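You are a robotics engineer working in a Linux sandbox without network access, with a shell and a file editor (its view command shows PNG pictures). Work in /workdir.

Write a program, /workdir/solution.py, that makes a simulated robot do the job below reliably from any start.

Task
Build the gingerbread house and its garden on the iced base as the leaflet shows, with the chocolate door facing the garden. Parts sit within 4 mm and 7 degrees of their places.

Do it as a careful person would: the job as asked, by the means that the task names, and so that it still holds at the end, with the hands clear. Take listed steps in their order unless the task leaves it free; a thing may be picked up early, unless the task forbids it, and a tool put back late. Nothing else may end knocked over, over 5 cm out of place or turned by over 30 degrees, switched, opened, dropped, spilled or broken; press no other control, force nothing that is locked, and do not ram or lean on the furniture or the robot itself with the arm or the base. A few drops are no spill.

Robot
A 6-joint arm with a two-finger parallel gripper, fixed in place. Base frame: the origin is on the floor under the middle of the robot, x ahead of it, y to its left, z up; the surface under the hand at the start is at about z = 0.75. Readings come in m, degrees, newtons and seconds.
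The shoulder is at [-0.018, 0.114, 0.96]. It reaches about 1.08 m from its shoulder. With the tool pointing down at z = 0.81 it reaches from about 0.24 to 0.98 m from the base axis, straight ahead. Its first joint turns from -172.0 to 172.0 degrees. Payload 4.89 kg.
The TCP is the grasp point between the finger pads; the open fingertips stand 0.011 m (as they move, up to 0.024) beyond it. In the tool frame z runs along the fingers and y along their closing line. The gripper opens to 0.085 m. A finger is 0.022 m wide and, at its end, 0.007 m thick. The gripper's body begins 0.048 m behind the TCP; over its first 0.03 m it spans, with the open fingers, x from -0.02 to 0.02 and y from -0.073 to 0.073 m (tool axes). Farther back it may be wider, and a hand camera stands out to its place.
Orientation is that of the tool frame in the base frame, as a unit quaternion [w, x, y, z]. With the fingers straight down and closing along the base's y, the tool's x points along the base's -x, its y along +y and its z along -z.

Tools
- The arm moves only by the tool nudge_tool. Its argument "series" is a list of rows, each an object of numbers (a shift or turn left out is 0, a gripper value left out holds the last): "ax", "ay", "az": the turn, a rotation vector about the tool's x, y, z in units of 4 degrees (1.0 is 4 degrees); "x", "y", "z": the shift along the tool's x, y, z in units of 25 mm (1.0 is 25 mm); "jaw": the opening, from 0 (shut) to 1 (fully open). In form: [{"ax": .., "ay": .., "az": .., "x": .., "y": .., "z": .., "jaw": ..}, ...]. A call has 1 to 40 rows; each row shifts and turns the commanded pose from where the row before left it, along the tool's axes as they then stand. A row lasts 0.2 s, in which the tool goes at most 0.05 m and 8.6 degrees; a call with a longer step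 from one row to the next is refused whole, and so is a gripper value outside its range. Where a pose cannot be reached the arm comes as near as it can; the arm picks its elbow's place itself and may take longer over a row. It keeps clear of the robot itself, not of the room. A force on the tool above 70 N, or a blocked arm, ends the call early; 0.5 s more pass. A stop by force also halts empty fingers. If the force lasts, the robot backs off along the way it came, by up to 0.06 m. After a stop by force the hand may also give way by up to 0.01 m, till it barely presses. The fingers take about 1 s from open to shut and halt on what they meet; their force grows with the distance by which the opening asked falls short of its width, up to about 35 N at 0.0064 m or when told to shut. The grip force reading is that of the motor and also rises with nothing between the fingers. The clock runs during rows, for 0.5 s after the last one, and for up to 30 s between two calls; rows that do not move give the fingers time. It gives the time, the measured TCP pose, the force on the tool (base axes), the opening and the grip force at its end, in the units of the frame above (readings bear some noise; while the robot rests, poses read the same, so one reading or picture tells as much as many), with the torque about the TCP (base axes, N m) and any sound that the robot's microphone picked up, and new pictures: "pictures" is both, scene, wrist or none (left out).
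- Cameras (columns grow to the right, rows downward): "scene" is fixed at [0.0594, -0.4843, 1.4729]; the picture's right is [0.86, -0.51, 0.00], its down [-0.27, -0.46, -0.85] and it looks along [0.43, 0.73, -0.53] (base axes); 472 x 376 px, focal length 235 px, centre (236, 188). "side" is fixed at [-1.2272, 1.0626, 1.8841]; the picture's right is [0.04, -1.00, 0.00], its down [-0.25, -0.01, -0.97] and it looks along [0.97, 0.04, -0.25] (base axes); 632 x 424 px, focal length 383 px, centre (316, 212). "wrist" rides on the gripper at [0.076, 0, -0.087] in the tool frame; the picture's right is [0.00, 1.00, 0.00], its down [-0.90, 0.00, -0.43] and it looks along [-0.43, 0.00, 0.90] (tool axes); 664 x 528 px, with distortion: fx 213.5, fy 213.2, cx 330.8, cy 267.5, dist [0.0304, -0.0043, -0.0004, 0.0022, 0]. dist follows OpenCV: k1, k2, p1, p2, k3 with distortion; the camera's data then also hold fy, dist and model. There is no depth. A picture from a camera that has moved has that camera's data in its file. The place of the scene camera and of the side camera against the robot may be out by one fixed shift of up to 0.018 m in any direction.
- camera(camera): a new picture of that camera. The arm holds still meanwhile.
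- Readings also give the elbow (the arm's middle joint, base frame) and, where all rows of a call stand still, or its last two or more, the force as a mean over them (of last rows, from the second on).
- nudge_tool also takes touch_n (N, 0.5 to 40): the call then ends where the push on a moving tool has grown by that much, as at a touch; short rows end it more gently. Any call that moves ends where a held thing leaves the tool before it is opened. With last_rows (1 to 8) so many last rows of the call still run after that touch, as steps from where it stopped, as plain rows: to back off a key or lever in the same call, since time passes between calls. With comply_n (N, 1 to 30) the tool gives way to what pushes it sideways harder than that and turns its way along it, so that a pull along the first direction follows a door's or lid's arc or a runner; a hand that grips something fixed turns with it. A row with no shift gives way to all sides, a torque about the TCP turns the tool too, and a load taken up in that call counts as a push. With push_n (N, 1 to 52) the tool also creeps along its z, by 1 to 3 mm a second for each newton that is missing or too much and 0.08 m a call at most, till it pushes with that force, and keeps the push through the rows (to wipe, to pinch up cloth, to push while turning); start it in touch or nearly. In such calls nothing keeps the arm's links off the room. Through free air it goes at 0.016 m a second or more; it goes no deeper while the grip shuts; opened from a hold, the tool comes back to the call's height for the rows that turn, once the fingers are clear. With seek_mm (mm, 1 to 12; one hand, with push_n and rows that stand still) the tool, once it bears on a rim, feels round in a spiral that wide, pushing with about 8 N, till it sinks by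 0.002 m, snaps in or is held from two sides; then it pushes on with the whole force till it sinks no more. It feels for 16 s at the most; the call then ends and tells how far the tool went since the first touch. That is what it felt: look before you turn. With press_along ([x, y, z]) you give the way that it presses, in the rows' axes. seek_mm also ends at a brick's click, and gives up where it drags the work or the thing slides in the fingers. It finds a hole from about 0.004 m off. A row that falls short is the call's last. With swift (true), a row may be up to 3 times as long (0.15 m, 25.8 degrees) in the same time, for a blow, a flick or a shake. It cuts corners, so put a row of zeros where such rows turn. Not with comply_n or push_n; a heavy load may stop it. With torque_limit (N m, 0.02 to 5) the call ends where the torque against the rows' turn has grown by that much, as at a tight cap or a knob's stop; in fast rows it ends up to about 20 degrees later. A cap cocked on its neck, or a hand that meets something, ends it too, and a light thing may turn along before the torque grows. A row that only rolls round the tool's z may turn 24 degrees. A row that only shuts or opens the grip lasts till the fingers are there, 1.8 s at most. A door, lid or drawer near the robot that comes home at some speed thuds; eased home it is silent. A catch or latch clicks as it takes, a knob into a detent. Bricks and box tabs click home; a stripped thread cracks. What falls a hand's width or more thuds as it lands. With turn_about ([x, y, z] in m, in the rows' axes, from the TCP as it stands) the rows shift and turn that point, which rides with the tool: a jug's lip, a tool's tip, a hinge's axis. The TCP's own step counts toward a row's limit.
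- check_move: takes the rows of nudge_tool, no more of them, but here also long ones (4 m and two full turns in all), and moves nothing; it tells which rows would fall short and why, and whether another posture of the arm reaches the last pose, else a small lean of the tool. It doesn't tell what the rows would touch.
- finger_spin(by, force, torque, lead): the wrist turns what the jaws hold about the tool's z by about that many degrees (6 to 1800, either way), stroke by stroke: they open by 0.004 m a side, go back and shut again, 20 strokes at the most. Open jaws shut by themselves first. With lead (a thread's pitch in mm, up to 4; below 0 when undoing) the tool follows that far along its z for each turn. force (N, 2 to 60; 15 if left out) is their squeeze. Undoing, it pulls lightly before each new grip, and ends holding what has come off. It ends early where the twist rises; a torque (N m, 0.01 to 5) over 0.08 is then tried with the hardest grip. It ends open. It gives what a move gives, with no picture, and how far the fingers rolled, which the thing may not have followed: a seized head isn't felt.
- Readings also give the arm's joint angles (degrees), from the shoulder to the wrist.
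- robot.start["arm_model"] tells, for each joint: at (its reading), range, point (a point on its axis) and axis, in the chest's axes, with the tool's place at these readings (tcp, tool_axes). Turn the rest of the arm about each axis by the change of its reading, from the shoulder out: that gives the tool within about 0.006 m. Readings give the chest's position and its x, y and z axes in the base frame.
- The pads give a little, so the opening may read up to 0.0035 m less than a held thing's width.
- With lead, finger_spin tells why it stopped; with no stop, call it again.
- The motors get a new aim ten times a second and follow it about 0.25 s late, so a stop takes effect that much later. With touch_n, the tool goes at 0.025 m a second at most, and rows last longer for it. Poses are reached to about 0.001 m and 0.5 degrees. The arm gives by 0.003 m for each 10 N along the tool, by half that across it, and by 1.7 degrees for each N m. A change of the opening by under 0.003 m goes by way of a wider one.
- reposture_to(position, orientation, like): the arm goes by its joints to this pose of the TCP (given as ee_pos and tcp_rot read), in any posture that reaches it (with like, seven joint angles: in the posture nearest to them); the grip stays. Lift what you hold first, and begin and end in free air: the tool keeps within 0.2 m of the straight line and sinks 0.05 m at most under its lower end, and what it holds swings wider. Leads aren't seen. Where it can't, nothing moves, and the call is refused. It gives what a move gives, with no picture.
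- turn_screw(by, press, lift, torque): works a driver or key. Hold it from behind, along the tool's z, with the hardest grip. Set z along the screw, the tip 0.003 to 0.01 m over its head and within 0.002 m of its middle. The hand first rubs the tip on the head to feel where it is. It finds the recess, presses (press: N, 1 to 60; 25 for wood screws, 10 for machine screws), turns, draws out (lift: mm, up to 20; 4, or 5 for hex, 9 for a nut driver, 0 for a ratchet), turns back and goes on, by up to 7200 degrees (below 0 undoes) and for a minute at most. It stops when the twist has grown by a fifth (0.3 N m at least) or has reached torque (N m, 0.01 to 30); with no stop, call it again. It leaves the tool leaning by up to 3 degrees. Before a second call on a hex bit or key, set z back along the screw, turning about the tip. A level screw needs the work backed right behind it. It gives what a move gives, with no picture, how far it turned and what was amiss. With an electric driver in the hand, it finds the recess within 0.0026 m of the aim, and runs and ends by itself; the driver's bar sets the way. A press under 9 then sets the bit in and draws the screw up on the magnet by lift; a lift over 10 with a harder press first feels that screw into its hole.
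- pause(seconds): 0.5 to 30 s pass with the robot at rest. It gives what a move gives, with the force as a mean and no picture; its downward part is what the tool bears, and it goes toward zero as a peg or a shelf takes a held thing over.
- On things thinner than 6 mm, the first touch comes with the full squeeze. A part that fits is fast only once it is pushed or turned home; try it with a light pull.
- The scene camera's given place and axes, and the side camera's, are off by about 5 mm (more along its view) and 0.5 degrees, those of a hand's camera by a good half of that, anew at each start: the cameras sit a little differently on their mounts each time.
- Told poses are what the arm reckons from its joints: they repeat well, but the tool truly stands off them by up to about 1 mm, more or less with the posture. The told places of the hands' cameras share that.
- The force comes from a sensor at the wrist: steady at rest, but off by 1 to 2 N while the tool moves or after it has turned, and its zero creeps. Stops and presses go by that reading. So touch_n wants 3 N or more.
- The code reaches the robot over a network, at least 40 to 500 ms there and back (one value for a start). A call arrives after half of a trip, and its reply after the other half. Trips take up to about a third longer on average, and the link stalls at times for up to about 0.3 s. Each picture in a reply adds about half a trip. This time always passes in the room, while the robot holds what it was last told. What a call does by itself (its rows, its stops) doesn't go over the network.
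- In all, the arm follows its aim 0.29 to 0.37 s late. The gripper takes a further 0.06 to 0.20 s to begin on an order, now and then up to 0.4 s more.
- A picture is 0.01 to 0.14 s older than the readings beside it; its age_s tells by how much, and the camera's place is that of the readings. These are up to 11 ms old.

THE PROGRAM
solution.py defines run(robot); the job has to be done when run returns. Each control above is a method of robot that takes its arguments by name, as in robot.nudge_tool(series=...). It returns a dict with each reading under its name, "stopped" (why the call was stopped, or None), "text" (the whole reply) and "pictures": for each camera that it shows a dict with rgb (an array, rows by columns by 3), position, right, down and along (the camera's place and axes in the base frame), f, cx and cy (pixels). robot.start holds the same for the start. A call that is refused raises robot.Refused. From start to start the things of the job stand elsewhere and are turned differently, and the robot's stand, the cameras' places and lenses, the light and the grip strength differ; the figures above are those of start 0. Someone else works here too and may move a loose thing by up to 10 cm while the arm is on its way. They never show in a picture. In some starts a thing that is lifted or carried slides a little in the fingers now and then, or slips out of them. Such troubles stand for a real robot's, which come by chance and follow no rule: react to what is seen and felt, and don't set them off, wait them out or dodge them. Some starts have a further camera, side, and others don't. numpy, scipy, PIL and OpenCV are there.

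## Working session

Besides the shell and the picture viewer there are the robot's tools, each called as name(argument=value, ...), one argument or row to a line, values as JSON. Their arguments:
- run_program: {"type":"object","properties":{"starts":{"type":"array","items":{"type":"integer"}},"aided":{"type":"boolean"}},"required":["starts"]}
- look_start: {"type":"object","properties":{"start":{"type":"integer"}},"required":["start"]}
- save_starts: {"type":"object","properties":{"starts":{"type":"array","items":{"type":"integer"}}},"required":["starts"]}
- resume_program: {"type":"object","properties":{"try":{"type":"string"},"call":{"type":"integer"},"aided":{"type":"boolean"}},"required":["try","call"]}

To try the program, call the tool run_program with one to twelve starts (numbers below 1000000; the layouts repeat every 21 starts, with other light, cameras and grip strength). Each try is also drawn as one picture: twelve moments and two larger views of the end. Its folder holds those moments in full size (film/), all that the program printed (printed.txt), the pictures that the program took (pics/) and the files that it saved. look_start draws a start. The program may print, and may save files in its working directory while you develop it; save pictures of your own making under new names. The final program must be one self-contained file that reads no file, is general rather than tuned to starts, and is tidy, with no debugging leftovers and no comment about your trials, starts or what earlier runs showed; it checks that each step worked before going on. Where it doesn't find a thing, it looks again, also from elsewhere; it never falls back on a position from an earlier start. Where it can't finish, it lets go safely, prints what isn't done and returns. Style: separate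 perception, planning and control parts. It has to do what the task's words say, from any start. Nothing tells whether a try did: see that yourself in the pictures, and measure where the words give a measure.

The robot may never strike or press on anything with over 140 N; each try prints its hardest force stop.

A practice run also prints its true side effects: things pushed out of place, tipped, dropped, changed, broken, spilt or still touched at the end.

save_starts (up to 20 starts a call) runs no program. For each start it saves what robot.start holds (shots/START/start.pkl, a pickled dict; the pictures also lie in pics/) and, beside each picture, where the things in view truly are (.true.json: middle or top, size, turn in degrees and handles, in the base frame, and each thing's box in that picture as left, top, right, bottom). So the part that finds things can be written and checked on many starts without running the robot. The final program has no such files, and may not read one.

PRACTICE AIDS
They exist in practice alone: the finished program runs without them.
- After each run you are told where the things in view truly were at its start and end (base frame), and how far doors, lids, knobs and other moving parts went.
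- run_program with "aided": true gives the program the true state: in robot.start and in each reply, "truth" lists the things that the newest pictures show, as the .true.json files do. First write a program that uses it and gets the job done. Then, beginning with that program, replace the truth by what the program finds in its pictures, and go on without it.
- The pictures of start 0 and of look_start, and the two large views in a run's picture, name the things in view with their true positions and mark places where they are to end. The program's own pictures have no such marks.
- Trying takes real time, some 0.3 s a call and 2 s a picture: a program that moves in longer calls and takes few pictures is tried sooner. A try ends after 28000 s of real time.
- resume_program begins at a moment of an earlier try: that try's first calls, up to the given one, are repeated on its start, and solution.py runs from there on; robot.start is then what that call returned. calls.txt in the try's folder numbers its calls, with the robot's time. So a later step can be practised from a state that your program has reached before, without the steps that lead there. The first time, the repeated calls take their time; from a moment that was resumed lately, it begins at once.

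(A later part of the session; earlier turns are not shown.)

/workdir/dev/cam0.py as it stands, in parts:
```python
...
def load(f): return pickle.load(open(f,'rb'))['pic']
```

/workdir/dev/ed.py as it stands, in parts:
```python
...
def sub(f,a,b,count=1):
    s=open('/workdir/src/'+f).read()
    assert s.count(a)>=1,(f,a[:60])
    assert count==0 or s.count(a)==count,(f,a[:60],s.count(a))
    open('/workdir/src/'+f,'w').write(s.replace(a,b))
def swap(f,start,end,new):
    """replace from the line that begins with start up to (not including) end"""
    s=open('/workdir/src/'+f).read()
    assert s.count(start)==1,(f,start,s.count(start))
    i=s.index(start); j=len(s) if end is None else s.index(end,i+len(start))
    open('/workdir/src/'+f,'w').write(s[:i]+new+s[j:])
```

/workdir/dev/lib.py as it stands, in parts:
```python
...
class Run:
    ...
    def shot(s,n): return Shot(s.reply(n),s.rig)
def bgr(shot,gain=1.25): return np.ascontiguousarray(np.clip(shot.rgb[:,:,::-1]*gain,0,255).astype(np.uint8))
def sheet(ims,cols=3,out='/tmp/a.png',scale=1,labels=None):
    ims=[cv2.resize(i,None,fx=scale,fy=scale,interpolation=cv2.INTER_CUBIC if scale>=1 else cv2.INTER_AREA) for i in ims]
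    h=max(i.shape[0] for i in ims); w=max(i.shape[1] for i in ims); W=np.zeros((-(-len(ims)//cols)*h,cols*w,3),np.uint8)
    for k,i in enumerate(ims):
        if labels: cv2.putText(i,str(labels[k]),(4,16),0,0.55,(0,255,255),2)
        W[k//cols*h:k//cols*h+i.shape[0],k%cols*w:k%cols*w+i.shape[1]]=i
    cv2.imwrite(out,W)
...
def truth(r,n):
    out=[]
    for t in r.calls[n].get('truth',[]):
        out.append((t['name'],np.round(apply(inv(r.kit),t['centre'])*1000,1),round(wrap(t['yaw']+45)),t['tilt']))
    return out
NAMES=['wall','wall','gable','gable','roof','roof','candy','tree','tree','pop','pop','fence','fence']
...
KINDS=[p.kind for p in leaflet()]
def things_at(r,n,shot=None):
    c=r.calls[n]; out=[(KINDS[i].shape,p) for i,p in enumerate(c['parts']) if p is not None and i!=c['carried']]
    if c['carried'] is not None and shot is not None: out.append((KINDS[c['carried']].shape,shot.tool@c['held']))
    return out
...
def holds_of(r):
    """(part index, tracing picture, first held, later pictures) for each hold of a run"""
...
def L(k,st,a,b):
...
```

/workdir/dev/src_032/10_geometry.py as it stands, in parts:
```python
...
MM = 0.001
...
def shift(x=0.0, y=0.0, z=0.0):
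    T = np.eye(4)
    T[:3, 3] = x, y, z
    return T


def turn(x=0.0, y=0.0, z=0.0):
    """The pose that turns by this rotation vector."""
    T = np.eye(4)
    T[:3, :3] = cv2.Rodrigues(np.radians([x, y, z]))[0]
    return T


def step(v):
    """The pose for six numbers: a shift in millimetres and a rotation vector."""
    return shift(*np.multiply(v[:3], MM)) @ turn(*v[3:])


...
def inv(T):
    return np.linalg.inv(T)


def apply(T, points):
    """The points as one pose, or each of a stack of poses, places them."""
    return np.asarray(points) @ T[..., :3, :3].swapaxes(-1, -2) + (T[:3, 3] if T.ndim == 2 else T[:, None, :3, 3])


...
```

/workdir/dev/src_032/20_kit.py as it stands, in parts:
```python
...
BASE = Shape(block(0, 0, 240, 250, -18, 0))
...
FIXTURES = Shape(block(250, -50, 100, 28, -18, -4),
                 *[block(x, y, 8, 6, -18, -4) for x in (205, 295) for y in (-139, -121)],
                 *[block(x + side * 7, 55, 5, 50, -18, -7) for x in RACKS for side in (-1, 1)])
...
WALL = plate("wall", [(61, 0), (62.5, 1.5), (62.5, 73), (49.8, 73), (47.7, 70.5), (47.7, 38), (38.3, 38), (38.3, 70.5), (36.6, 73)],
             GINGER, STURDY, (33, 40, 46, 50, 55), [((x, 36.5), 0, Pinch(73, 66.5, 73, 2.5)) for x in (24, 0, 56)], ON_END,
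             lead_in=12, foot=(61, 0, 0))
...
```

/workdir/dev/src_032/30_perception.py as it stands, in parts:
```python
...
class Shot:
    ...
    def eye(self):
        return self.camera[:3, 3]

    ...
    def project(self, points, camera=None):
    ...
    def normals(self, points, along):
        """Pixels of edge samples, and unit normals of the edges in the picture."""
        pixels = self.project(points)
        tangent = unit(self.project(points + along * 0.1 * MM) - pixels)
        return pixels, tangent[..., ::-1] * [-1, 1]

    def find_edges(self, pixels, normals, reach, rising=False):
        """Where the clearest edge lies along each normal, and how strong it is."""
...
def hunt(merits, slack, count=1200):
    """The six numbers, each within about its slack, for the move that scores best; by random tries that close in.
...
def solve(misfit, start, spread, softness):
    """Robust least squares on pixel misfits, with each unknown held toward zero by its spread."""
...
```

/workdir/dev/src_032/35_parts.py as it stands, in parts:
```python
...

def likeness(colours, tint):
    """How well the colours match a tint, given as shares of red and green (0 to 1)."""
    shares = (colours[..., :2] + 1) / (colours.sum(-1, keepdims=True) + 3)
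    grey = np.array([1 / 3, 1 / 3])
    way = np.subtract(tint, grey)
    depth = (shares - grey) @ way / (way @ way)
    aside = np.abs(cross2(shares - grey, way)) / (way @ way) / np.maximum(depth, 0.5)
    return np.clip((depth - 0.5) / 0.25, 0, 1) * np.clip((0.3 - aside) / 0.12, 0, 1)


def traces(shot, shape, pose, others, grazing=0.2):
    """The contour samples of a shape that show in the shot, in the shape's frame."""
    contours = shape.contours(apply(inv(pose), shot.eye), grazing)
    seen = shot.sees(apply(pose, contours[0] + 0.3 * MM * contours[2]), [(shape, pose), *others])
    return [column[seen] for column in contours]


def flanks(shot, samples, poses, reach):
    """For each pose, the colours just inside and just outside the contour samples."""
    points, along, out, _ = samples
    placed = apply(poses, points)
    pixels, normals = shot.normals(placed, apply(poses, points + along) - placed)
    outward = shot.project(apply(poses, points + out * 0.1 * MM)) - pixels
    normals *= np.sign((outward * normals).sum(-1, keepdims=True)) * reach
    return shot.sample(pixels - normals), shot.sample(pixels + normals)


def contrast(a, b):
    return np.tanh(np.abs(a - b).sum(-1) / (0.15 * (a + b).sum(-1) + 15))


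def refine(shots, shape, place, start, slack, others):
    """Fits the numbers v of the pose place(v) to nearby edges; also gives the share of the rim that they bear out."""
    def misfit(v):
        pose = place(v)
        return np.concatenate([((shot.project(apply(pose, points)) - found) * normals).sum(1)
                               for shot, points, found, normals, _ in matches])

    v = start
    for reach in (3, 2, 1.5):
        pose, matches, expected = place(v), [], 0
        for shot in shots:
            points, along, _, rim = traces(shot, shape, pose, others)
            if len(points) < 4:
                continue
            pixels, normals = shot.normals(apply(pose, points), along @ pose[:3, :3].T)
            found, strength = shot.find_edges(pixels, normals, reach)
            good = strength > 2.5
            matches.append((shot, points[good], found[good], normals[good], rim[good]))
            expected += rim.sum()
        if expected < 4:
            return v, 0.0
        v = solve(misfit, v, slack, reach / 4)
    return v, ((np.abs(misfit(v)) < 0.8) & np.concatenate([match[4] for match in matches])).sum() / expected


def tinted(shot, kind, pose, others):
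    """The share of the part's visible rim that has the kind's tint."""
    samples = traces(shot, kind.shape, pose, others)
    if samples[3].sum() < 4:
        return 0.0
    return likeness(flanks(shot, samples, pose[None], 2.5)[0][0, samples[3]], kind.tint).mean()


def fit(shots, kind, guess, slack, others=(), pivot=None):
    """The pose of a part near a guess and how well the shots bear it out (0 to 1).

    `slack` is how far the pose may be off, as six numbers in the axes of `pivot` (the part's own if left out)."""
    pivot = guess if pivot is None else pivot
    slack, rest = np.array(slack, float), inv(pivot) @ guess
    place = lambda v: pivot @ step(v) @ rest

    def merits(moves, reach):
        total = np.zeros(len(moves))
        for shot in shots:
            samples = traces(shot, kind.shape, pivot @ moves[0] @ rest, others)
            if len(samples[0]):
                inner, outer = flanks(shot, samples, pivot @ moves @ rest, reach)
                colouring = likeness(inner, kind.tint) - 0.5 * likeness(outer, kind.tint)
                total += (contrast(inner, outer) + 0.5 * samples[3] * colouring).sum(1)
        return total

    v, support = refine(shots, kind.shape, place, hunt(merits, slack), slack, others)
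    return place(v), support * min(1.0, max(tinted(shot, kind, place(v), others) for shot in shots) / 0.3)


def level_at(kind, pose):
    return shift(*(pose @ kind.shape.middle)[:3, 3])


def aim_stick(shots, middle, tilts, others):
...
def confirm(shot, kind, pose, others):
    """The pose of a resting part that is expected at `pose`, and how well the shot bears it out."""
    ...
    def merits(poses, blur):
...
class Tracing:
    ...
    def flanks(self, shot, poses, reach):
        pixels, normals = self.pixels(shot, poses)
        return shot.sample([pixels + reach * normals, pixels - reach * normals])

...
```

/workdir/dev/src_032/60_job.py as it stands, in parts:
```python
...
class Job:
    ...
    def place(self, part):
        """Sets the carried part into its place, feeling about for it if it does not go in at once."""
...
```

View /tmp/a.png

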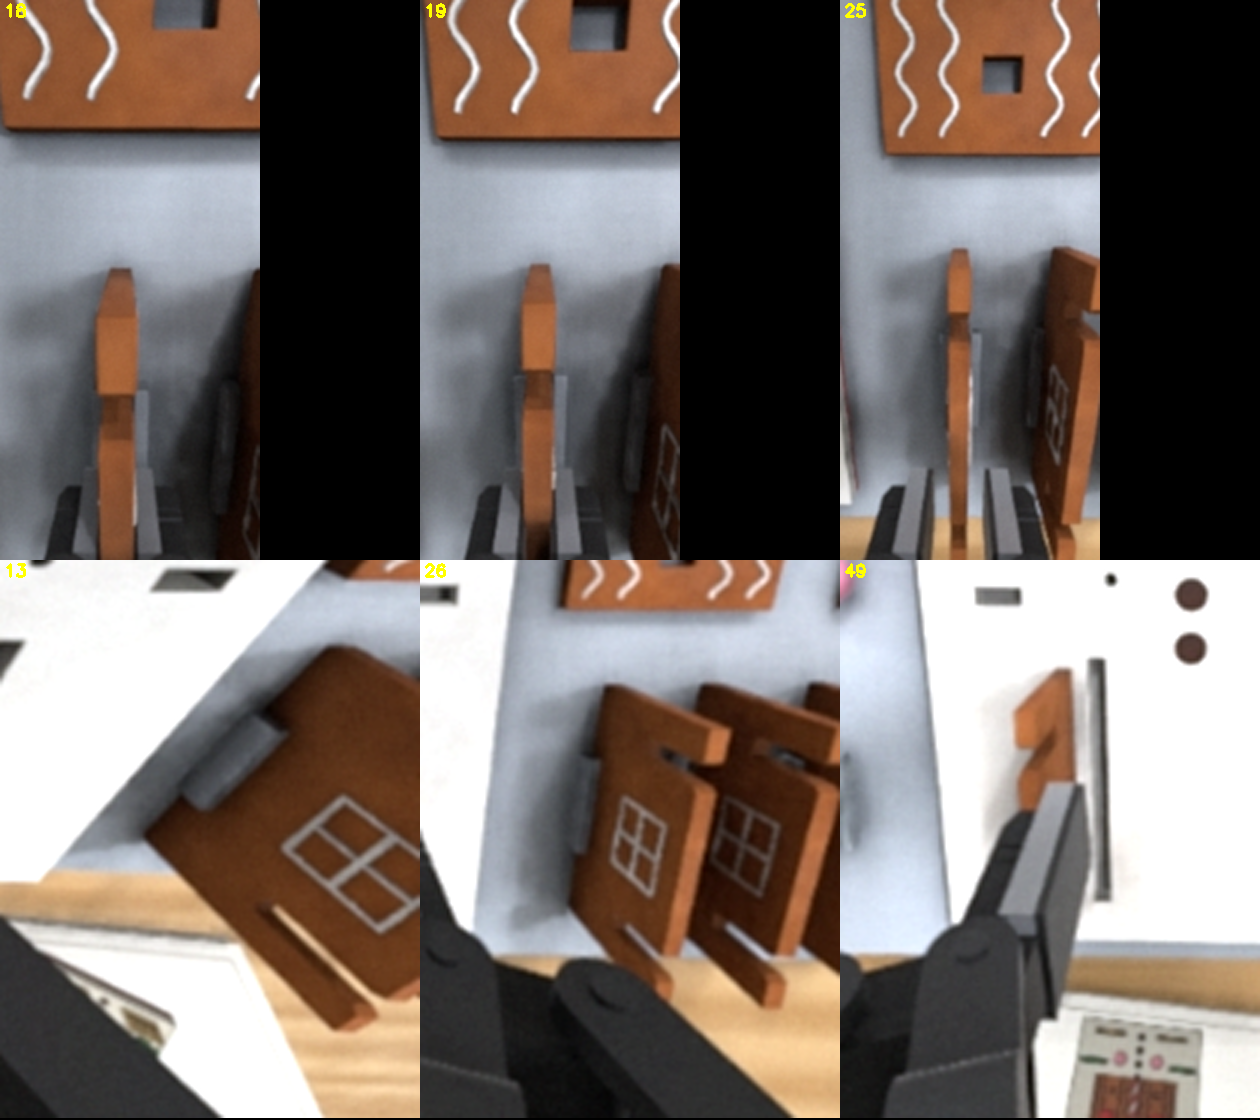

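```bash
cd /workdir/dev && cat > /tmp/t.py <<'E'
from lib import *
import lib; lib.note=lambda *a:0
r=Run(32,118)
for n in [14,25,26,27,48,49,50]+[n for n in r.pics if 80<n<260 and r.calls[n]['carried'] is None]:
    sh=r.shot(n); ts=[t for t in truth(r,n) if 'wall' in t[0] and t[1][0]>-200]
    if not ts: continue
    t=ts[0][1]; p=shift(t[0]*MM,t[1]*MM,round((t[2]-36.5))*MM)@turn(z=90)
    others=[(BASE,np.eye(4)),(FIXTURES,np.eye(4))]+things_at(r,n)[1:]
    v,sup=refine([sh],WALL.shape,lambda v:p@step(v),np.zeros(6),np.array(WALL.stray),others); p=p@step(v)
    pts,al,out,rim=traces(sh,WALL.shape,p,others)
    if len(pts)<10: continue
    px,nm=sh.normals(apply(p,pts),al@p[:3,:3].T)
    o=sh.project(apply(p,pts+out*1e-4))-px; nm*=np.sign((o*nm).sum(1))[:,None]
    f,s=sh.find_edges(px,nm,1.5); d=((f-px)*nm).sum(1)
    print(n,'eye in wall frame',apply(inv(p),sh.eye)*1000,'v',v[:3],round(sup,2),'mean outward',d[rim].mean().round(2))
E
python3 - < /tmp/t.py
```

```text
14 eye in wall frame [-80.56   1.32 197.07] v [ 1.03  0.03 -0.31] 0.96 mean outward -0.17
25 eye in wall frame [-79.35   0.22 210.49] v [-0.17  0.09 -0.23] 0.58 mean outward -0.45
26 eye in wall frame [-137.85 -178.66  304.55] v [-0.46  0.49 -0.13] 0.85 mean outward -0.36
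27 eye in wall frame [-79.31   0.97 197.57] v [ 0.43 -0.15 -0.23] 0.63 mean outward -0.47
48 eye in wall frame [-75.96  -0.36 197.38] v [ 1.26  0.10 -0.48] 0.72 mean outward -0.48
49 eye in wall frame [-124.92   58.80  286.80] v [ 0.74  0.49 -0.05] 0.88 mean outward -0.21
50 eye in wall frame [-76.55   0.49 197.49] v [ 1.26 -0.03 -0.40] 0.65 mean outward -0.5
83 eye in wall frame [-75.73   1.66 201.16] v [ 0.70  0.54 -0.49] 0.64 mean outward -0.64
84 eye in wall frame [-123.91   59.40  287.68] v [ 0.33  0.67 -0.05] 0.9 mean outward -0.21
85 eye in wall frame [-76.15   1.93 197.24] v [ 1.70  0.17 -0.51] 0.72 mean outward -0.5
89 eye in wall frame [-75.80   0.99 141.79] v [ 0.30  0.07  0.30] 0.63 mean outward -0.21
108 eye in wall frame [-77.04   1.12 196.15] v [ 0.88  0.04 -0.41] 0.56 mean outward -0.55
109 eye in wall frame [-126.02   57.28  286.41] v [ 0.44  0.40 -0.07] 0.87 mean outward -0.25
110 eye in wall frame [-76.19   1.09 197.07] v [ 0.72  0.08 -0.42] 0.59 mean outward -0.6
114 eye in wall frame [-76.22   1.67 141.98] v [ 0.75 -0.26  0.02] 0.66 mean outward -0.51
121 eye in wall frame [-76.03   1.69 210.44] v [ 0.83 -0.20 -0.36] 0.6 mean outward -0.6
122 eye in wall frame [-126.23   57.77  287.34] v [ 0.53  0.16 -0.06] 0.91 mean outward -0.18
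123 eye in wall frame [-76.09   0.95 196.70] v [ 1.04 -0.01 -0.37] 0.62 mean outward -0.57
127 eye in wall frame [-76.17   1.78 141.97] v [ 0.77 -0.33 -0.04] 0.73 mean outward -0.22
147 eye in wall frame [-76.73   1.75 201.35] v [ 1.85 -0.19 -0.32] 0.71 mean outward -0.57
148 eye in wall frame [-125.61   59.77  286.09] v [ 0.18 -0.09 -0.06] 0.92 mean outward -0.26
149 eye in wall frame [-76.24   1.86 198.46] v [ 1.85 -0.35 -0.45] 0.72 mean outward -0.46
153 eye in wall frame [-78.62   0.92 142.54] v [ 2.77  0.57 -0.27] 0.73 mean outward -0.36
165 eye in wall frame [-76.80   1.86 196.83] v [ 1.07 -0.25 -0.38] 0.69 mean outward -0.51
166 eye in wall frame [-125.67   24.52  287.93] v [-0.49  0.14 -0.12] 0.71 mean outward -0.37
167 eye in wall frame [-76.57   2.70 197.28] v [ 0.65 -0.24 -0.42] 0.57 mean outward -0.54
171 eye in wall frame [-75.20   1.61 142.06] v [ 0.62 -0.33 -0.01] 0.65 mean outward -0.53
197 eye in wall frame [-75.60   1.23 200.00] v [ 2.34 -0.03 -0.48] 0.75 mean outward -0.52
198 eye in wall frame [-123.53   60.70  287.08] v [ 0.65  0.25 -0.07] 0.89 mean outward -0.41
199 eye in wall frame [-77.29   1.43 197.81] v [ 1.93 -0.00 -0.49] 0.73 mean outward -0.54
203 eye in wall frame [-75.15   1.64 142.45] v [ 0.53  0.02  0.13] 0.64 mean outward -0.4
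217 eye in wall frame [-75.82   2.09 196.80] v [ 0.84 -0.51 -0.46] 0.57 mean outward -0.6
218 eye in wall frame [-126.96   58.36  286.65] v [ 0.28 -0.63 -0.07] 0.91 mean outward -0.28
219 eye in wall frame [-77.49   1.89 198.42] v [ 1.73 -0.32 -0.62] 0.74 mean outward -0.51
223 eye in wall frame [-76.45   1.90 140.52] v [-0.31  0.55 -0.35] 0.66 mean outward -0.48
231 eye in wall frame [-76.71   1.57 195.68] v [-0.39  0.16  0.12] 0.68 mean outward -0.45
232 eye in wall frame [-63.40 269.59 211.17] v [-0.12 -1.43  0.11] 0.76 mean outward -0.38
250 eye in wall frame [-78.60  85.64 219.41] v [-0.51  0.09 -0.55] 0.79 mean outward -0.36
```

```bash
cd /workdir/dev && cat > /tmp/t.py <<'E'
from lib import *
import lib; lib.note=lambda *a:0
def outward(sh,kind,p,others):
    v,sup=refine([sh],kind.shape,lambda v:p@step(v),np.zeros(6),np.array([1.]*6),others); p=p@step(v)
    pts,al,out,rim=traces(sh,kind.shape,p,others)
    if len(pts)<10: return np.nan
    px,nm=sh.normals(apply(p,pts),al@p[:3,:3].T)
    o=sh.project(apply(p,pts+out*1e-4))-px; nm*=np.sign((o*nm).sum(1))[:,None]
    f,s=sh.find_edges(px,nm,1.5); return ((f-px)*nm).sum(1)[rim].mean()
for k in (28,29,30,32):
  for d in sorted(glob.glob('/workdir/runs/%03d_*'%k)):
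    r=Run(d); H={}
    for i,n0,held,ns in holds_of(r):
        if i in (9,10): continue
        n=max(m for m in r.pics if m<n0); c=r.calls[n0]; p=c['parts'][i]
        if p is None: continue
        oth=[(BASE,np.eye(4)),(FIXTURES,np.eye(4))]+[(KINDS[j].shape,q) for j,q in enumerate(c['parts']) if q is not None and j!=i]
        H.setdefault(i,[]).append((n,KINDS[i],p,oth,c['gripper_force']))
    for i,h in H.items():
        if len(h)>1: print(d[-12:],NAMES[i],' '.join('#%d %.2f g%.0f'%(n,outward(r.shot(n),kind,p,oth),g) for n,kind,p,oth,g in h[:5]))
E
python3 - < /tmp/t.py
```

```text
028_start107 fence #110 0.13 g4 #130 -0.04 g3
028_start109 fence #99 0.06 g4 #121 -0.39 g2
028_start111 fence #91 -0.20 g4 #112 -0.22 g2
029_start106 wall #12 -0.21 g10 #36 -0.16 g9
029_start106 tree #166 0.12 g2 #224 0.02 g1 #251 -0.03 g2
030_start117 wall #12 -0.12 g13 #47 -0.08 g12
030_start117 gable #94 -0.14 g30 #119 -0.29 g8
030_start117 tree #233 -0.00 g3 #265 -0.18 g2
030_start117 fence #413 -0.09 g4 #447 -0.15 g4 #480 0.04 g5
032_start118 wall #14 -0.15 g22 #27 -0.35 g7 #50 -0.43 g23 #85 -0.42 g8 #110 -0.37 g23
032_start119 wall #35 -0.19 g16 #51 -0.10 g7 #78 -0.08 g16
032_start119 gable #133 -0.10 g7 #146 -0.10 g16 #167 -0.05 g16
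```

```bash
cd /workdir/dev && cat > /tmp/t.py <<'E'
from ed import *
sub('10_geometry.py','turn(*v[3:])','turn(*v[3:6])')
swap('35_parts.py','def refine(','def tinted','''def refine(shots, shape, place, start, slack, others):
    """Fits the numbers v of the pose place(v) to nearby edges; also gives the share of the rim that they bear out.

    A seventh number is the swell: by how many millimetres the shape looks larger all round than it is."""
    def misfit(v):
        pose = place(v)
        return np.concatenate([((shot.project(apply(pose, points + v[6] * MM * out)) - found) * normals).sum(1)
                               for shot, points, out, found, normals, _ in matches])

    v = start
    for reach in (3, 2, 1.5):
        pose, matches, expected = place(v), [], 0
        for shot in shots:
            points, along, out, rim = traces(shot, shape, pose, others)
            if len(points) < 4:
                continue
            pixels, normals = shot.normals(apply(pose, points + v[6] * MM * out), along @ pose[:3, :3].T)
            found, strength = shot.find_edges(pixels, normals, reach)
            matches.append((shot, *(column[strength > 2.5] for column in (points, out, found, normals, rim))))
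            expected += rim.sum()
        if expected < 4:
            return v, 0.0
        v = solve(misfit, v, np.r_[slack, SWELL], reach / 4)
    return v, ((np.abs(misfit(v)) < 0.8) & np.concatenate([match[-1] for match in matches])).sum() / expected


''')
swap('35_parts.py','    def merits(moves, reach):\n        total = np.zeros(len(moves))','    return place(v), support * min','''    def merits(moves, reach):
        total = np.zeros(len(moves))
        for shot in shots:
            points, along, out, rim = traces(shot, kind.shape, pivot @ moves[0] @ rest, others)
            if len(points):
                inner, outer = flanks(shot, points + swell * MM * out, along, out, pivot @ moves @ rest, reach)
                colouring = likeness(inner, kind.tint) - 0.5 * likeness(outer, kind.tint)
                total += (contrast(inner, outer) + 0.5 * rim * colouring).sum(1)
        return total

    swell = 0.0
    for _ in range(2):
        v, support = refine(shots, kind.shape, place, np.r_[hunt(merits, slack), swell], slack, others)
        if abs(v[6] - swell) < 0.25:
            break
        swell = v[6]
    LAST[:] = v
''')
sub('35_parts.py','''def flanks(shot, samples, poses, reach):
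    """For each pose, the colours just inside and just outside the contour samples."""
    points, along, out, _ = samples
''','''def flanks(shot, points, along, out, poses, reach):
    """For each pose, the colours just inside and just outside the contour samples."""
''')
sub('35_parts.py','''    samples = traces(shot, kind.shape, pose, others)
    if samples[3].sum() < 4:
        return 0.0
    return likeness(flanks(shot, samples, pose[None], 2.5)[0][0, samples[3]], kind.tint).mean()
''','''    *samples, rim = traces(shot, kind.shape, pose, others)
    if rim.sum() < 4:
        return 0.0
    return likeness(flanks(shot, *samples, pose[None], 2.5)[0][0, rim], kind.tint).mean()
''')
sub('35_parts.py','''def likeness(''','''SWELL = 0.1
LAST = np.zeros(7)

def likeness(''')
E
python3 - < /tmp/t.py; cat > ev_swell.py <<'E'
from lib import *
import lib; lib.note=lambda *a:0
for sw in map(float,sys.argv[1:]):
  lib.SWELL=sw; print('SWELL',sw)
  for k,st in ((32,118),(30,117),(32,119)):
    r=Run(k,st); out=[]
    for i,n0,held,ns in holds_of(r):
        if i in (9,10): continue
        n=max(m for m in r.pics if m<n0); c=r.calls[n]; p=c['parts'][i]
        if p is None: continue
        oth=[(BASE,np.eye(4)),(FIXTURES,np.eye(4))]+[(KINDS[j].shape,q) for j,q in enumerate(c['parts']) if q is not None and j!=i]
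        pose,s=confirm(r.shot(n),KINDS[i],p,oth); ts=[q for name,q,_,_ in truth(r,n) if NAMES[i] in name and 'leaflet' not in name]
        t=min(ts,key=lambda q:np.linalg.norm(q-pose[:3,3]*1000)); e=pose[:2,3]*1000-t[:2]
        out.append('%s(%.1f %.1f|%.2f %.2f)'%(NAMES[i][0],*e,s,LAST[6]))
    print(st,*out)
E
(python3 ev_swell.py 0.001 0.05 > /tmp/o0 2>&1 & python3 ev_swell.py 0.1 0.3 > /tmp/o1 2>&1; wait; cat /tmp/o0 /tmp/o1)
```

```text
SWELL 0.001
118 w(-0.0 1.1|0.96 -0.00) w(0.4 2.1|0.66 -0.00) w(-0.0 2.5|0.68 -0.00) w(-0.7 2.1|0.73 -0.00) w(-0.2 2.7|0.72 -0.00) w(-0.0 2.4|0.75 -0.00) w(0.4 1.9|0.72 -0.00) w(0.2 2.1|0.70 -0.00) w(0.0 2.8|0.72 -0.00) w(0.3 1.8|0.73 -0.00) w(-0.5 0.0|0.97 -0.00) g(0.6 0.9|0.99 -0.00) g(-0.4 0.0|1.00 -0.00) r(-0.2 0.0|0.96 0.00) r(-0.1 -0.6|1.00 -0.00) c(0.0 0.3|0.76 -0.00) t(-0.1 -1.3|0.73 -0.00) t(-0.3 -0.9|0.75 -0.00) f(-0.5 0.6|0.94 -0.00) f(-0.2 -0.0|0.91 -0.00)
117 w(-0.6 1.2|0.91 -0.00) w(-0.8 1.3|0.97 -0.00) w(-0.3 1.0|0.94 -0.00) g(0.5 0.4|0.99 -0.00) g(2.8 1.4|0.57 -0.00) g(0.2 1.1|0.97 -0.00) r(-0.4 -0.0|0.98 0.00) r(0.3 -0.2|0.99 -0.00) c(0.2 0.4|0.72 -0.00) t(0.5 -1.0|0.80 -0.00) t(-0.2 0.6|0.85 -0.00) t(0.3 0.3|0.89 -0.00) f(0.2 -0.2|0.79 0.00) f(0.5 0.5|0.77 0.00) f(0.1 1.0|0.92 -0.00) f(0.7 0.6|0.83 0.00)
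119 w(0.3 0.7|0.94 -0.00) w(-0.1 0.4|0.95 -0.00) w(0.1 0.1|0.95 -0.00) w(-0.8 0.6|0.97 -0.00) g(1.5 0.7|0.99 -0.00) g(-0.3 0.7|0.96 -0.00) g(0.3 0.3|0.96 -0.00) g(-0.0 0.2|0.99 -0.00) r(0.4 -0.1|0.90 0.00) r(-0.3 0.2|1.00 -0.00) c(-0.0 -0.2|0.72 -0.00) t(-0.3 -0.1|0.72 -0.00) t(0.3 -0.4|0.95 -0.00) f(0.1 0.6|0.78 -0.00) f(-0.5 0.7|0.92 -0.00)
SWELL 0.05
118 w(-0.0 1.1|0.96 -0.03) w(0.4 2.0|0.68 -0.03) w(-0.0 1.5|0.73 -0.02) w(-0.6 1.8|0.78 -0.05) w(-0.2 2.6|0.73 -0.02) w(-0.1 2.0|0.75 -0.05) w(0.3 1.7|0.77 -0.05) w(0.2 2.1|0.71 -0.04) w(-0.1 1.8|0.75 -0.06) w(0.3 1.8|0.76 -0.06) w(-0.5 0.0|0.97 -0.02) g(0.6 0.8|0.99 -0.03) g(-0.4 -0.0|1.00 -0.03) r(-0.2 0.0|0.96 0.00) r(-0.1 -0.7|1.00 -0.00) c(0.0 0.2|0.73 -0.01) t(-0.1 -1.3|0.74 -0.01) t(-0.3 -0.9|0.75 -0.00) f(-0.5 0.6|0.96 -0.00) f(-0.2 -0.0|0.91 -0.00)
117 w(-0.6 1.2|0.92 -0.04) w(-0.8 1.3|0.96 -0.02) w(-0.3 1.0|0.93 -0.02) g(0.5 0.3|0.97 -0.03) g(9.5 1.5|0.56 -0.02) g(0.3 1.1|0.98 -0.03) r(-0.4 -0.0|0.96 0.00) r(0.4 -0.2|0.99 -0.00) c(0.2 0.4|0.71 -0.01) t(0.5 -1.0|0.80 -0.00) t(-0.2 0.6|0.86 -0.02) t(0.3 0.3|0.89 -0.01) f(0.2 -0.2|0.79 0.00) f(0.5 0.5|0.77 0.00) f(0.1 0.9|0.92 -0.01) f(0.7 0.6|0.83 0.01)
119 w(0.3 0.7|0.94 -0.02) w(-0.1 0.4|0.96 -0.03) w(0.1 0.1|0.96 -0.02) w(-0.8 0.6|0.97 -0.02) g(1.5 0.7|0.99 -0.03) g(-0.3 0.6|0.96 -0.03) g(0.3 0.3|0.96 -0.03) g(-0.0 0.2|0.99 -0.01) r(0.4 -0.0|0.90 0.00) r(-0.3 0.2|1.00 -0.00) c(-0.0 -0.2|0.72 -0.00) t(-0.3 -0.1|0.72 -0.00) t(0.3 -0.4|0.95 -0.00) f(0.1 0.5|0.78 0.00) f(-0.5 0.7|0.92 -0.00)
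SWELL 0.1
118 w(-0.0 0.7|0.96 -0.09) w(0.2 0.9|0.85 -0.19) w(-0.2 1.4|0.87 -0.22) w(-0.6 1.2|0.89 -0.20) w(-0.3 1.5|0.88 -0.20) w(-0.2 1.5|0.83 -0.19) w(0.2 1.1|0.88 -0.21) w(0.0 1.1|0.95 -0.25) w(-0.2 1.4|0.87 -0.21) w(0.2 1.4|0.89 -0.19) w(-0.5 -0.0|0.97 -0.06) g(0.7 0.8|0.99 -0.09) g(-0.4 -0.1|1.00 -0.10) r(-0.2 0.0|0.96 0.01) r(-0.1 -0.7|1.00 -0.02) c(-0.0 0.2|0.71 -0.03) t(-0.1 -0.8|0.85 -0.06) t(-0.3 -0.9|0.75 -0.01) f(-0.5 0.6|0.96 -0.00) f(-0.2 -0.0|0.91 -0.01)
117 w(-0.6 1.2|0.92 -0.10) w(-0.8 1.3|0.96 -0.05) w(-0.4 1.0|0.94 -0.05) g(0.5 0.3|0.99 -0.09) g(9.1 1.6|0.57 -0.07) g(0.3 1.1|0.98 -0.08) r(-0.4 0.0|0.97 0.00) r(0.3 -0.2|0.99 -0.01) c(0.2 0.4|0.72 -0.05) t(0.5 -0.9|0.80 -0.01) t(-0.2 0.6|0.86 -0.06) t(0.3 0.3|0.90 -0.02) f(0.2 -0.2|0.79 0.01) f(0.5 0.5|0.77 0.01) f(0.1 0.9|0.89 -0.03) f(0.7 0.6|0.81 0.04)
119 w(0.3 0.7|0.94 -0.05) w(-0.1 0.3|0.97 -0.08) w(0.1 0.1|0.96 -0.06) w(-0.8 0.5|0.95 -0.06) g(1.5 0.6|0.99 -0.08) g(-0.3 0.6|0.96 -0.08) g(0.4 0.2|0.97 -0.07) g(-0.0 0.2|0.99 -0.03) r(0.4 -0.0|0.90 0.01) r(-0.3 0.2|1.00 -0.01) c(-0.1 -0.3|0.71 -0.01) t(-0.3 -0.1|0.72 -0.00) t(0.3 -0.4|0.95 -0.01) f(0.1 0.6|0.78 0.00) f(-0.5 0.7|0.92 -0.00)
SWELL 0.3
118 w(-0.0 0.2|0.96 -0.23) w(0.1 -0.3|0.89 -0.57) w(-0.2 0.3|0.97 -0.58) w(-0.5 0.7|0.93 -0.45) w(-0.4 0.2|0.95 -0.62) w(-0.3 1.1|0.91 -0.47) w(0.2 0.6|0.92 -0.47) w(-0.1 -0.0|0.95 -0.60) w(-0.3 1.0|0.94 -0.47) w(0.1 0.9|0.94 -0.43) w(-0.5 -0.3|0.96 -0.16) g(0.7 0.7|0.99 -0.20) g(-0.4 -0.2|1.00 -0.22) r(-0.2 0.0|0.96 0.02) r(-0.1 -0.7|1.00 -0.07) c(0.0 0.1|0.74 -0.17) t(-0.2 -0.8|0.88 -0.26) t(-0.3 -0.8|0.75 -0.06) f(-0.5 0.6|0.96 -0.01) f(-0.2 -0.0|0.91 -0.03)
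117 w(-0.6 1.1|0.93 -0.19) w(-0.8 1.2|0.96 -0.11) w(-0.4 0.9|0.93 -0.10) g(0.5 0.2|0.97 -0.22) g(0.6 2.4|0.91 -0.91) g(0.3 1.0|0.98 -0.19) r(-0.4 0.0|0.97 0.02) r(0.3 -0.2|0.98 -0.06) c(0.0 0.3|0.74 -0.17) t(0.4 0.3|0.92 -0.24) t(-0.2 0.5|0.86 -0.23) t(0.3 0.3|0.86 -0.08) f(0.2 -0.2|0.80 0.05) f(0.6 0.5|0.77 0.06) f(0.1 0.9|0.89 -0.10) f(0.7 0.7|0.83 0.12)
119 w(0.3 0.6|0.96 -0.11) w(-0.2 0.4|0.95 -0.23) w(0.1 0.0|0.97 -0.10) w(-0.7 0.5|0.96 -0.10) g(1.5 0.5|0.98 -0.19) g(-0.3 0.5|0.96 -0.18) g(0.4 0.2|0.98 -0.14) g(-0.1 0.2|0.97 -0.10) r(0.4 0.0|0.91 0.07) r(-0.3 0.1|1.00 -0.05) c(-0.1 -0.4|0.73 -0.16) t(-0.3 -0.1|0.77 0.04) t(0.3 -0.4|0.89 -0.04) f(0.2 0.5|0.74 0.01) f(-0.5 0.7|0.92 -0.01)
```

```bash
cd /workdir/dev && cat > /tmp/t.py <<'E'
from lib import *
L(30,117,94,122)
r=Run(30,117); ims=[]
ns=[n for n in r.pics if 90<n<122]; print(ns)
pick=[93,94]+[n for n in ns if n>112][:4]
for n in pick:
    sh=r.shot(n); ts=[t for t in truth(r,n) if 'door' in t[0]]
    c=sh.project(ts[0][1][None]*MM)[0].astype(int); x=np.clip(c[0]-80,0,504); y=np.clip(c[1]-110,0,328)
    ims.append(cv2.resize(bgr(sh,1.6)[y:y+200,x:x+160],None,fx=2.6,fy=2.6,interpolation=cv2.INTER_CUBIC))
sheet(ims,3,labels=pick)
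E
python3 - < /tmp/t.py
```

```text
 #94 n10 [-274.3 55.1 119.9] h90 l0 F[0.0, 0.1, 0.1] w0.0148 g0.1 
fit gable [-275.20 55.41 -18.00 0.00 0.00 -90.00] [-0.41 -0.20 0.00 -0.00 0.00 0.00] 0.985 grip 1 0.
 #95 n3 [-275.1 55.0 113.8] h90 l0 F[-0.1, 0.3, -0.4] w0.0148 g0.1 
 #96 n12 [-275.3 55.5 65.5] h90 l0 F[-0.3, -0.5, 0.4] w0.0148 g0.0 T4 
 #97 n1 [-275.3 55.4 65.5] h90 l0 F[-0.1, -1.0, 0.7] w0.0063 g29.6 
 #98 c [-275.3 55.4 65.5] h90 l0 F[-0.1, -1.0, 0.7] w0.0063 g29.6 taken 
 #99 n5 [-275.3 55.3 80.0] h90 l0 F[0.3, -0.5, -0.2] w0.0059 g28.7 TRUE [0.4, 1.8, -0.3] t0 y-90
 #100 n6 [-255.6 49.0 81.8] h96 l0 F[-0.1, 0.6, -0.6] w0.0059 g28.9 T5 TRUE [0.3, 1.0, -0.5] t0 y-84
 #101 n6 [-229.4 38.0 81.3] h105 l0 F[0.2, 0.5, -0.9] w0.0059 g28.7 T5 TRUE [0.4, 1.9, 0.0] t0 y-75
 #102 n5 [-210.0 25.4 82.3] h111 l0 F[-0.2, 0.1, -1.2] w0.0059 g28.5 T5 TRUE [0.5, 1.5, 0.0] t0 y-68
 follow 0.62 [ 0.02 -0.00 0.05 -0.00 -0.00 0.00] 0.62
 follow 0.62 [ 0.10 0.00 -0.05 -0.00 -0.07 0.00] 0.62
 #103 n6 [-183.3 9.3 81.4] h120 l0 F[-0.6, -0.4, 0.5] w0.0059 g28.9 T5 TRUE [0.8, 1.8, -0.9] t0 y-60
 follow 0.68 [ 0.01 -0.00 0.18 -0.00 -0.00 -0.00] 0.67
 follow 0.68 [-0.11 0.00 0.30 0.00 -0.34 -0.00] 0.67
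 #104 n5 [-164.0 -3.1 89.5] h126 l0 F[-0.1, 0.0, -1.4] w0.0059 g28.9 T5 TRUE [0.1, 0.9, 0.2] t0 y-54
 follow 0.63 [-0.00 -0.00 0.16 0.00 0.00 -0.00] 0.61
 follow 0.63 [-0.13 0.00 0.27 0.00 -0.16 -0.00] 0.63
 #105 n5 [-144.5 -15.0 88.5] h133 l0 F[0.0, 0.4, -0.4] w0.0059 g28.8 T5 TRUE [0.9, 1.3, -0.8] t0 y-47
 follow 0.59 [ 0.02 -0.00 0.18 0.00 -0.00 -0.00] 0.56
 follow 0.59 [ 0.26 0.00 -0.10 0.00 -0.05 -0.00] 0.54
 #106 n6 [-117.8 -29.1 89.1] h141 l0 F[-0.1, -0.2, -0.5] w0.0059 g28.7 T5 TRUE [-0.2, 1.4, -0.2] t0 y-39
 follow 0.63 [ 0.01 0.00 0.12 -0.00 -0.00 0.00] 0.64
 follow 0.63 [ 0.13 0.00 -0.02 -0.00 -0.14 0.00] 0.65
 #107 n6 [-91.6 -36.5 88.6] h150 l0 F[-0.8, -0.1, -0.4] w0.0059 g29.1 T5 TRUE [0.6, 1.9, -0.7] t0 y-30
 follow 0.43 [ 0.00 0.00 0.11 -0.00 -0.00 0.00] 0.43
 follow 0.43 [ 0.02 0.00 0.10 -0.00 -0.08 0.00] 0.43
 #108 n5 [-78.6 -38.1 100.5] h154 l0 F[0.5, 0.0, -0.4] w0.0059 g29.3 T5 TRUE [0.2, 2.0, -0.8] t0 y-26
 follow 0.49 [ 0.01 0.00 0.06 0.00 0.00 0.00] 0.5
 follow 0.49 [ 0.24 0.00 -0.17 0.00 0.17 0.00] 0.49
 #109 n6 [-65.7 -39.1 127.6] h158 l0 F[-0.1, 0.7, -1.0] w0.0059 g29.2 T5 TRUE [0.3, 1.5, 0.3] t0 y-21
 follow 0.59 [ 0.02 -0.00 0.08 -0.00 0.00 0.00] 0.6
 follow 0.59 [ 0.16 0.00 0.03 -0.00 -0.11 0.00] 0.6
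 #110 n7 [-45.8 -34.7 153.5] h165 l0 F[-0.1, -0.2, -0.5] w0.0059 g29.0 T5 TRUE [0.4, 1.8, 0.2] t0 y-15
 follow 0.47 [-0.00 0.00 0.59 -0.00 -0.00 0.00] 0.47
 follow 0.47 [ 0.17 0.00 -0.40 -0.00 -0.59 0.00] 0.5
 #111 n6 [-19.4 -21.3 153.7] h174 l0 F[-0.6, -0.1, -0.4] w0.0059 g29.4 T5 TRUE [0.5, 1.0, -0.6] t0 y-6
 follow 0.38 [ 0.03 -0.00 0.13 -0.00 -0.00 0.00] 0.39
 follow 0.38 [-1.37 -0.00 1.25 0.00 -0.47 -0.00] 0.43
trouble: it has slipped in the fingers
 landing [ -6.00 -50.00 0.80 0.00 0.00 -6.21]
 #112 n16 [ -5.8 -50.0 108.8] h174 l0 F[0.8, 0.1, -0.5] w0.0059 g28.8 T8 
 #113 n3 [ -5.8 -50.0 108.9] h174 l0 F[0.0, -0.2, -0.9] w0.0059 g29.2 T5 
 #114 n18 [ -6.3 -49.8 83.6] h174 l0 F[-0.4, 0.5, 1.4] w0.0059 g29.0 T3 STOP 16: the force on the tool changed by as muc 
 #115 n1 [ -6.3 -49.8 83.6] h174 l0 F[-0.2, 0.2, 0.9] w0.0107 g0.0 
 #116 n1 [ -6.4 -49.9 83.6] h174 l0 F[-0.3, 0.3, 0.8] w0.0148 g0.1 
 #117 n7 [ -6.6 -49.9 138.7] h174 l0 F[0.0, 0.1, -0.2] w0.0148 g0.0 
 #118 n18 [ -0.4 -19.9 190.1] h90 l10 F[0.7, -1.5, -0.2] w0.04 g0.1 
 #119 n19 [ -5.1 -49.8 139.0] h-6 l0 F[2.6, -3.0, 0.3] w0.02 g0.1 
fit gable [ -3.64 -50.71 0.00 0.00 0.00 -6.37] [ 2.43 -0.45 -0.80 0.00 0.00 -0.16] 0.573 grip 0 0.02
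 #120 n3 [ -3.2 -51.2 131.4] h-6 l0 F[2.4, -3.4, -0.7] w0.02 g0.1 
 #121 n12 [ -3.6 -50.4 83.8] h-6 l0 F[0.3, 0.8, -0.2] w0.02 g0.0 T4 
 #122 n1 [ -3.6 -50.4 83.8] h-6 l0 F[0.5, 0.7, 0.0] w0.0063 g7.5 
[92, 93, 94, 98, 99, 100, 101, 102, 103, 104, 105, 106, 107, 108, 109, 110, 111, 117, 118, 119]
```

View /tmp/a.png

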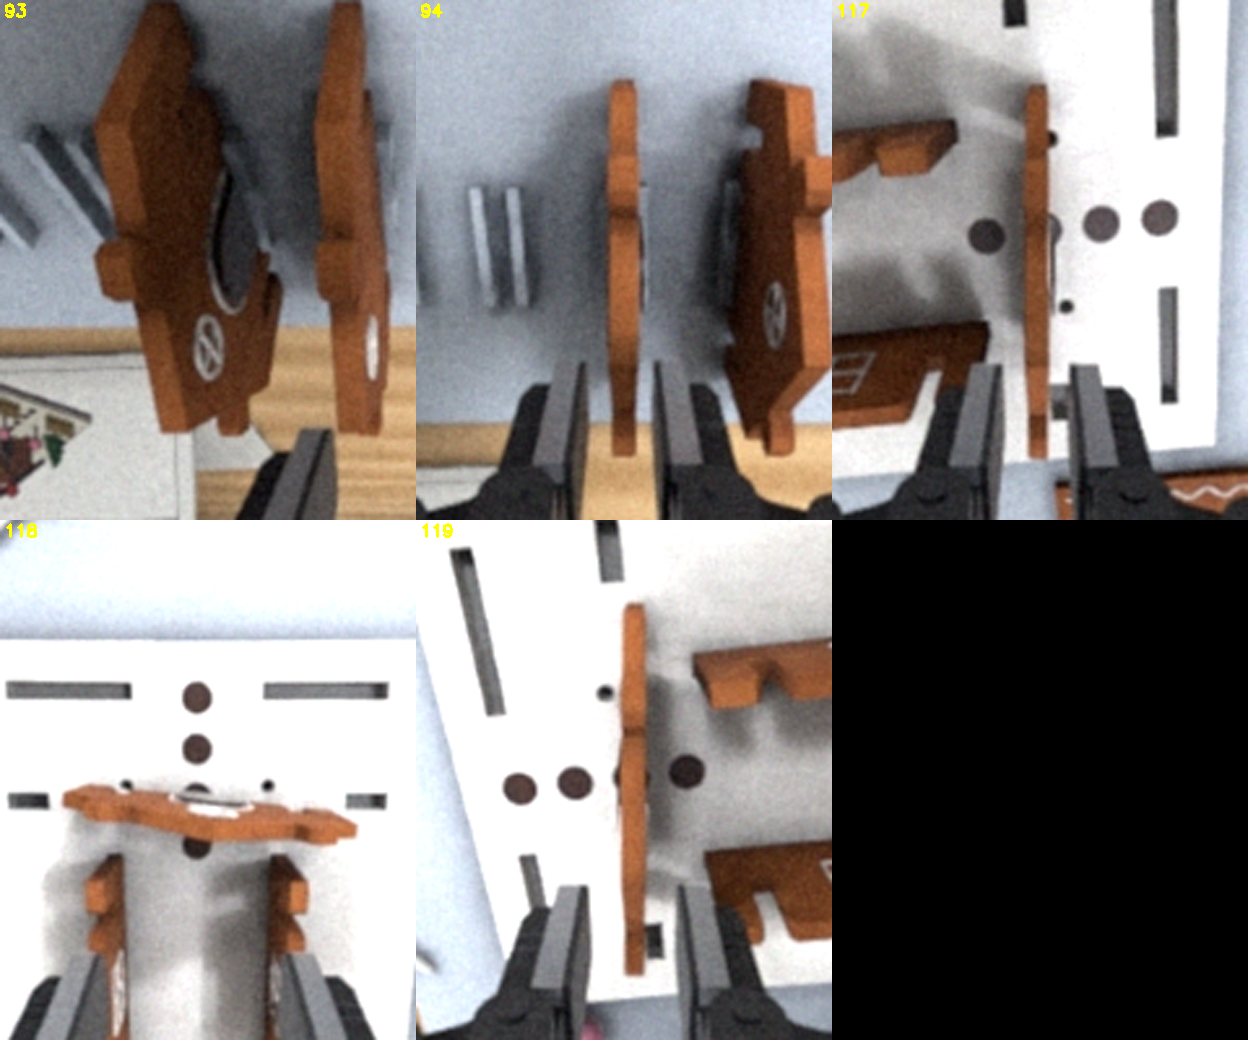

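```bash
cd /workdir/dev && sed -i 's/^SWELL = 0.1/SWELL = 0.3/' ../src/35_parts.py && cat > ev_dent.py <<'E'
from lib import *
import lib; lib.note=lambda *a:0
rows=[]
for k in map(int,sys.argv[1:]):
  for d in sorted(glob.glob('/workdir/runs/%03d_*'%k)):
    r=Run(d); seen=set()
    for i,n0,held,ns in holds_of(r):
        if i in (9,10,4,5,6) or i in seen or not ns: continue
        seen.add(i)
        n=max(m for m in r.pics if m<n0); m=min([m for m in r.pics if m>ns[-1]],default=None)
        if m is None: continue
        sw=[]
        for q,c in ((n,r.calls[n0]),(m,r.calls[m])):
            p=c['parts'][i]
            if p is None: break
            oth=[(BASE,np.eye(4)),(FIXTURES,np.eye(4))]+[(KINDS[j].shape,x) for j,x in enumerate(c['parts']) if x is not None and j!=i]
            v,s=refine([r.shot(q)],KINDS[i].shape,lambda v:p@step(v),np.zeros(7),np.array([1.]*6),oth); sw.append(v[6])
        if len(sw)==2:
            g=[r.calls[x]['gripper_force'] for x in ns]; peak=max(r.calls[x]['gripper_force'] for x in range(n,ns[-1]))
            rows.append((NAMES[i],peak,np.mean(g),sw[1]-sw[0],r.calls[ns[0]]['width']*1000,r.calls[ns[-1]]['width']*1000,d[-12:]))
pickle.dump(rows,open('/tmp/dent%s.pkl'%sys.argv[1],'wb'))
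E
(python3 ev_dent.py 32 29 & python3 ev_dent.py 30 25; wait); python3 - <<'E'
import pickle,numpy as np
R=pickle.load(open('/tmp/dent32.pkl','rb'))+pickle.load(open('/tmp/dent30.pkl','rb'))
for names in (('wall','gable'),('tree',),('fence',)):
    v=sorted([r for r in R if r[0] in names],key=lambda r:r[1]); print(names,len(v))
    print(' '.join('%.0f:%.2f'%(r[1],r[3]) for r in v))
E
```

```text
('wall', 'gable') 75
7:0.06 8:0.14 8:0.18 8:-0.13 9:0.21 9:0.18 10:0.04 10:0.05 10:0.21 10:0.24 10:0.31 10:0.15 10:0.10 11:-0.02 11:0.23 11:0.15 11:0.17 11:0.04 11:0.09 12:0.07 12:0.04 12:0.14 12:0.03 12:0.03 13:0.07 13:0.02 14:0.13 14:0.09 14:0.14 15:0.23 16:0.55 16:0.33 17:0.42 17:0.11 17:0.26 17:0.25 17:0.01 17:0.34 17:0.16 17:0.11 17:0.25 17:0.08 18:-0.02 18:-0.01 18:0.31 18:0.03 18:0.34 18:0.01 18:0.23 18:0.02 18:0.01 19:-0.07 19:0.01 19:0.06 19:-0.01 19:0.21 20:0.07 20:0.11 21:0.10 21:-0.09 22:-0.09 22:-0.05 22:-0.36 23:0.31 24:0.04 24:-0.27 24:-0.29 25:-0.38 25:-0.04 25:0.38 25:-0.11 26:0.22 30:-0.66 30:-0.45 33:-0.74
('tree',) 36
2:-0.14 2:0.06 2:-0.03 2:-0.16 2:0.10 2:-0.13 3:0.21 3:0.06 3:0.29 3:0.06 3:-0.16 3:-0.14 3:0.02 3:0.16 3:-0.01 3:0.13 3:0.09 3:-0.02 3:0.00 3:0.08 4:-0.01 4:0.08 4:-0.14 4:0.04 4:0.13 4:0.00 4:-0.18 5:-0.10 5:0.36 5:-0.11 5:0.13 5:0.17 5:0.07 5:0.07 5:-0.06 6:-0.03
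('fence',) 24
2:0.12 2:-0.03 2:0.01 2:-0.01 2:-0.04 3:-0.01 3:-0.06 3:-0.02 3:0.08 4:-0.04 4:-0.15 4:0.01 4:0.07 4:0.05 4:0.30 4:0.19 4:-0.09 4:0.06 5:-0.00 5:0.12 6:0.04 6:-0.09 6:0.09 22:-0.03
```

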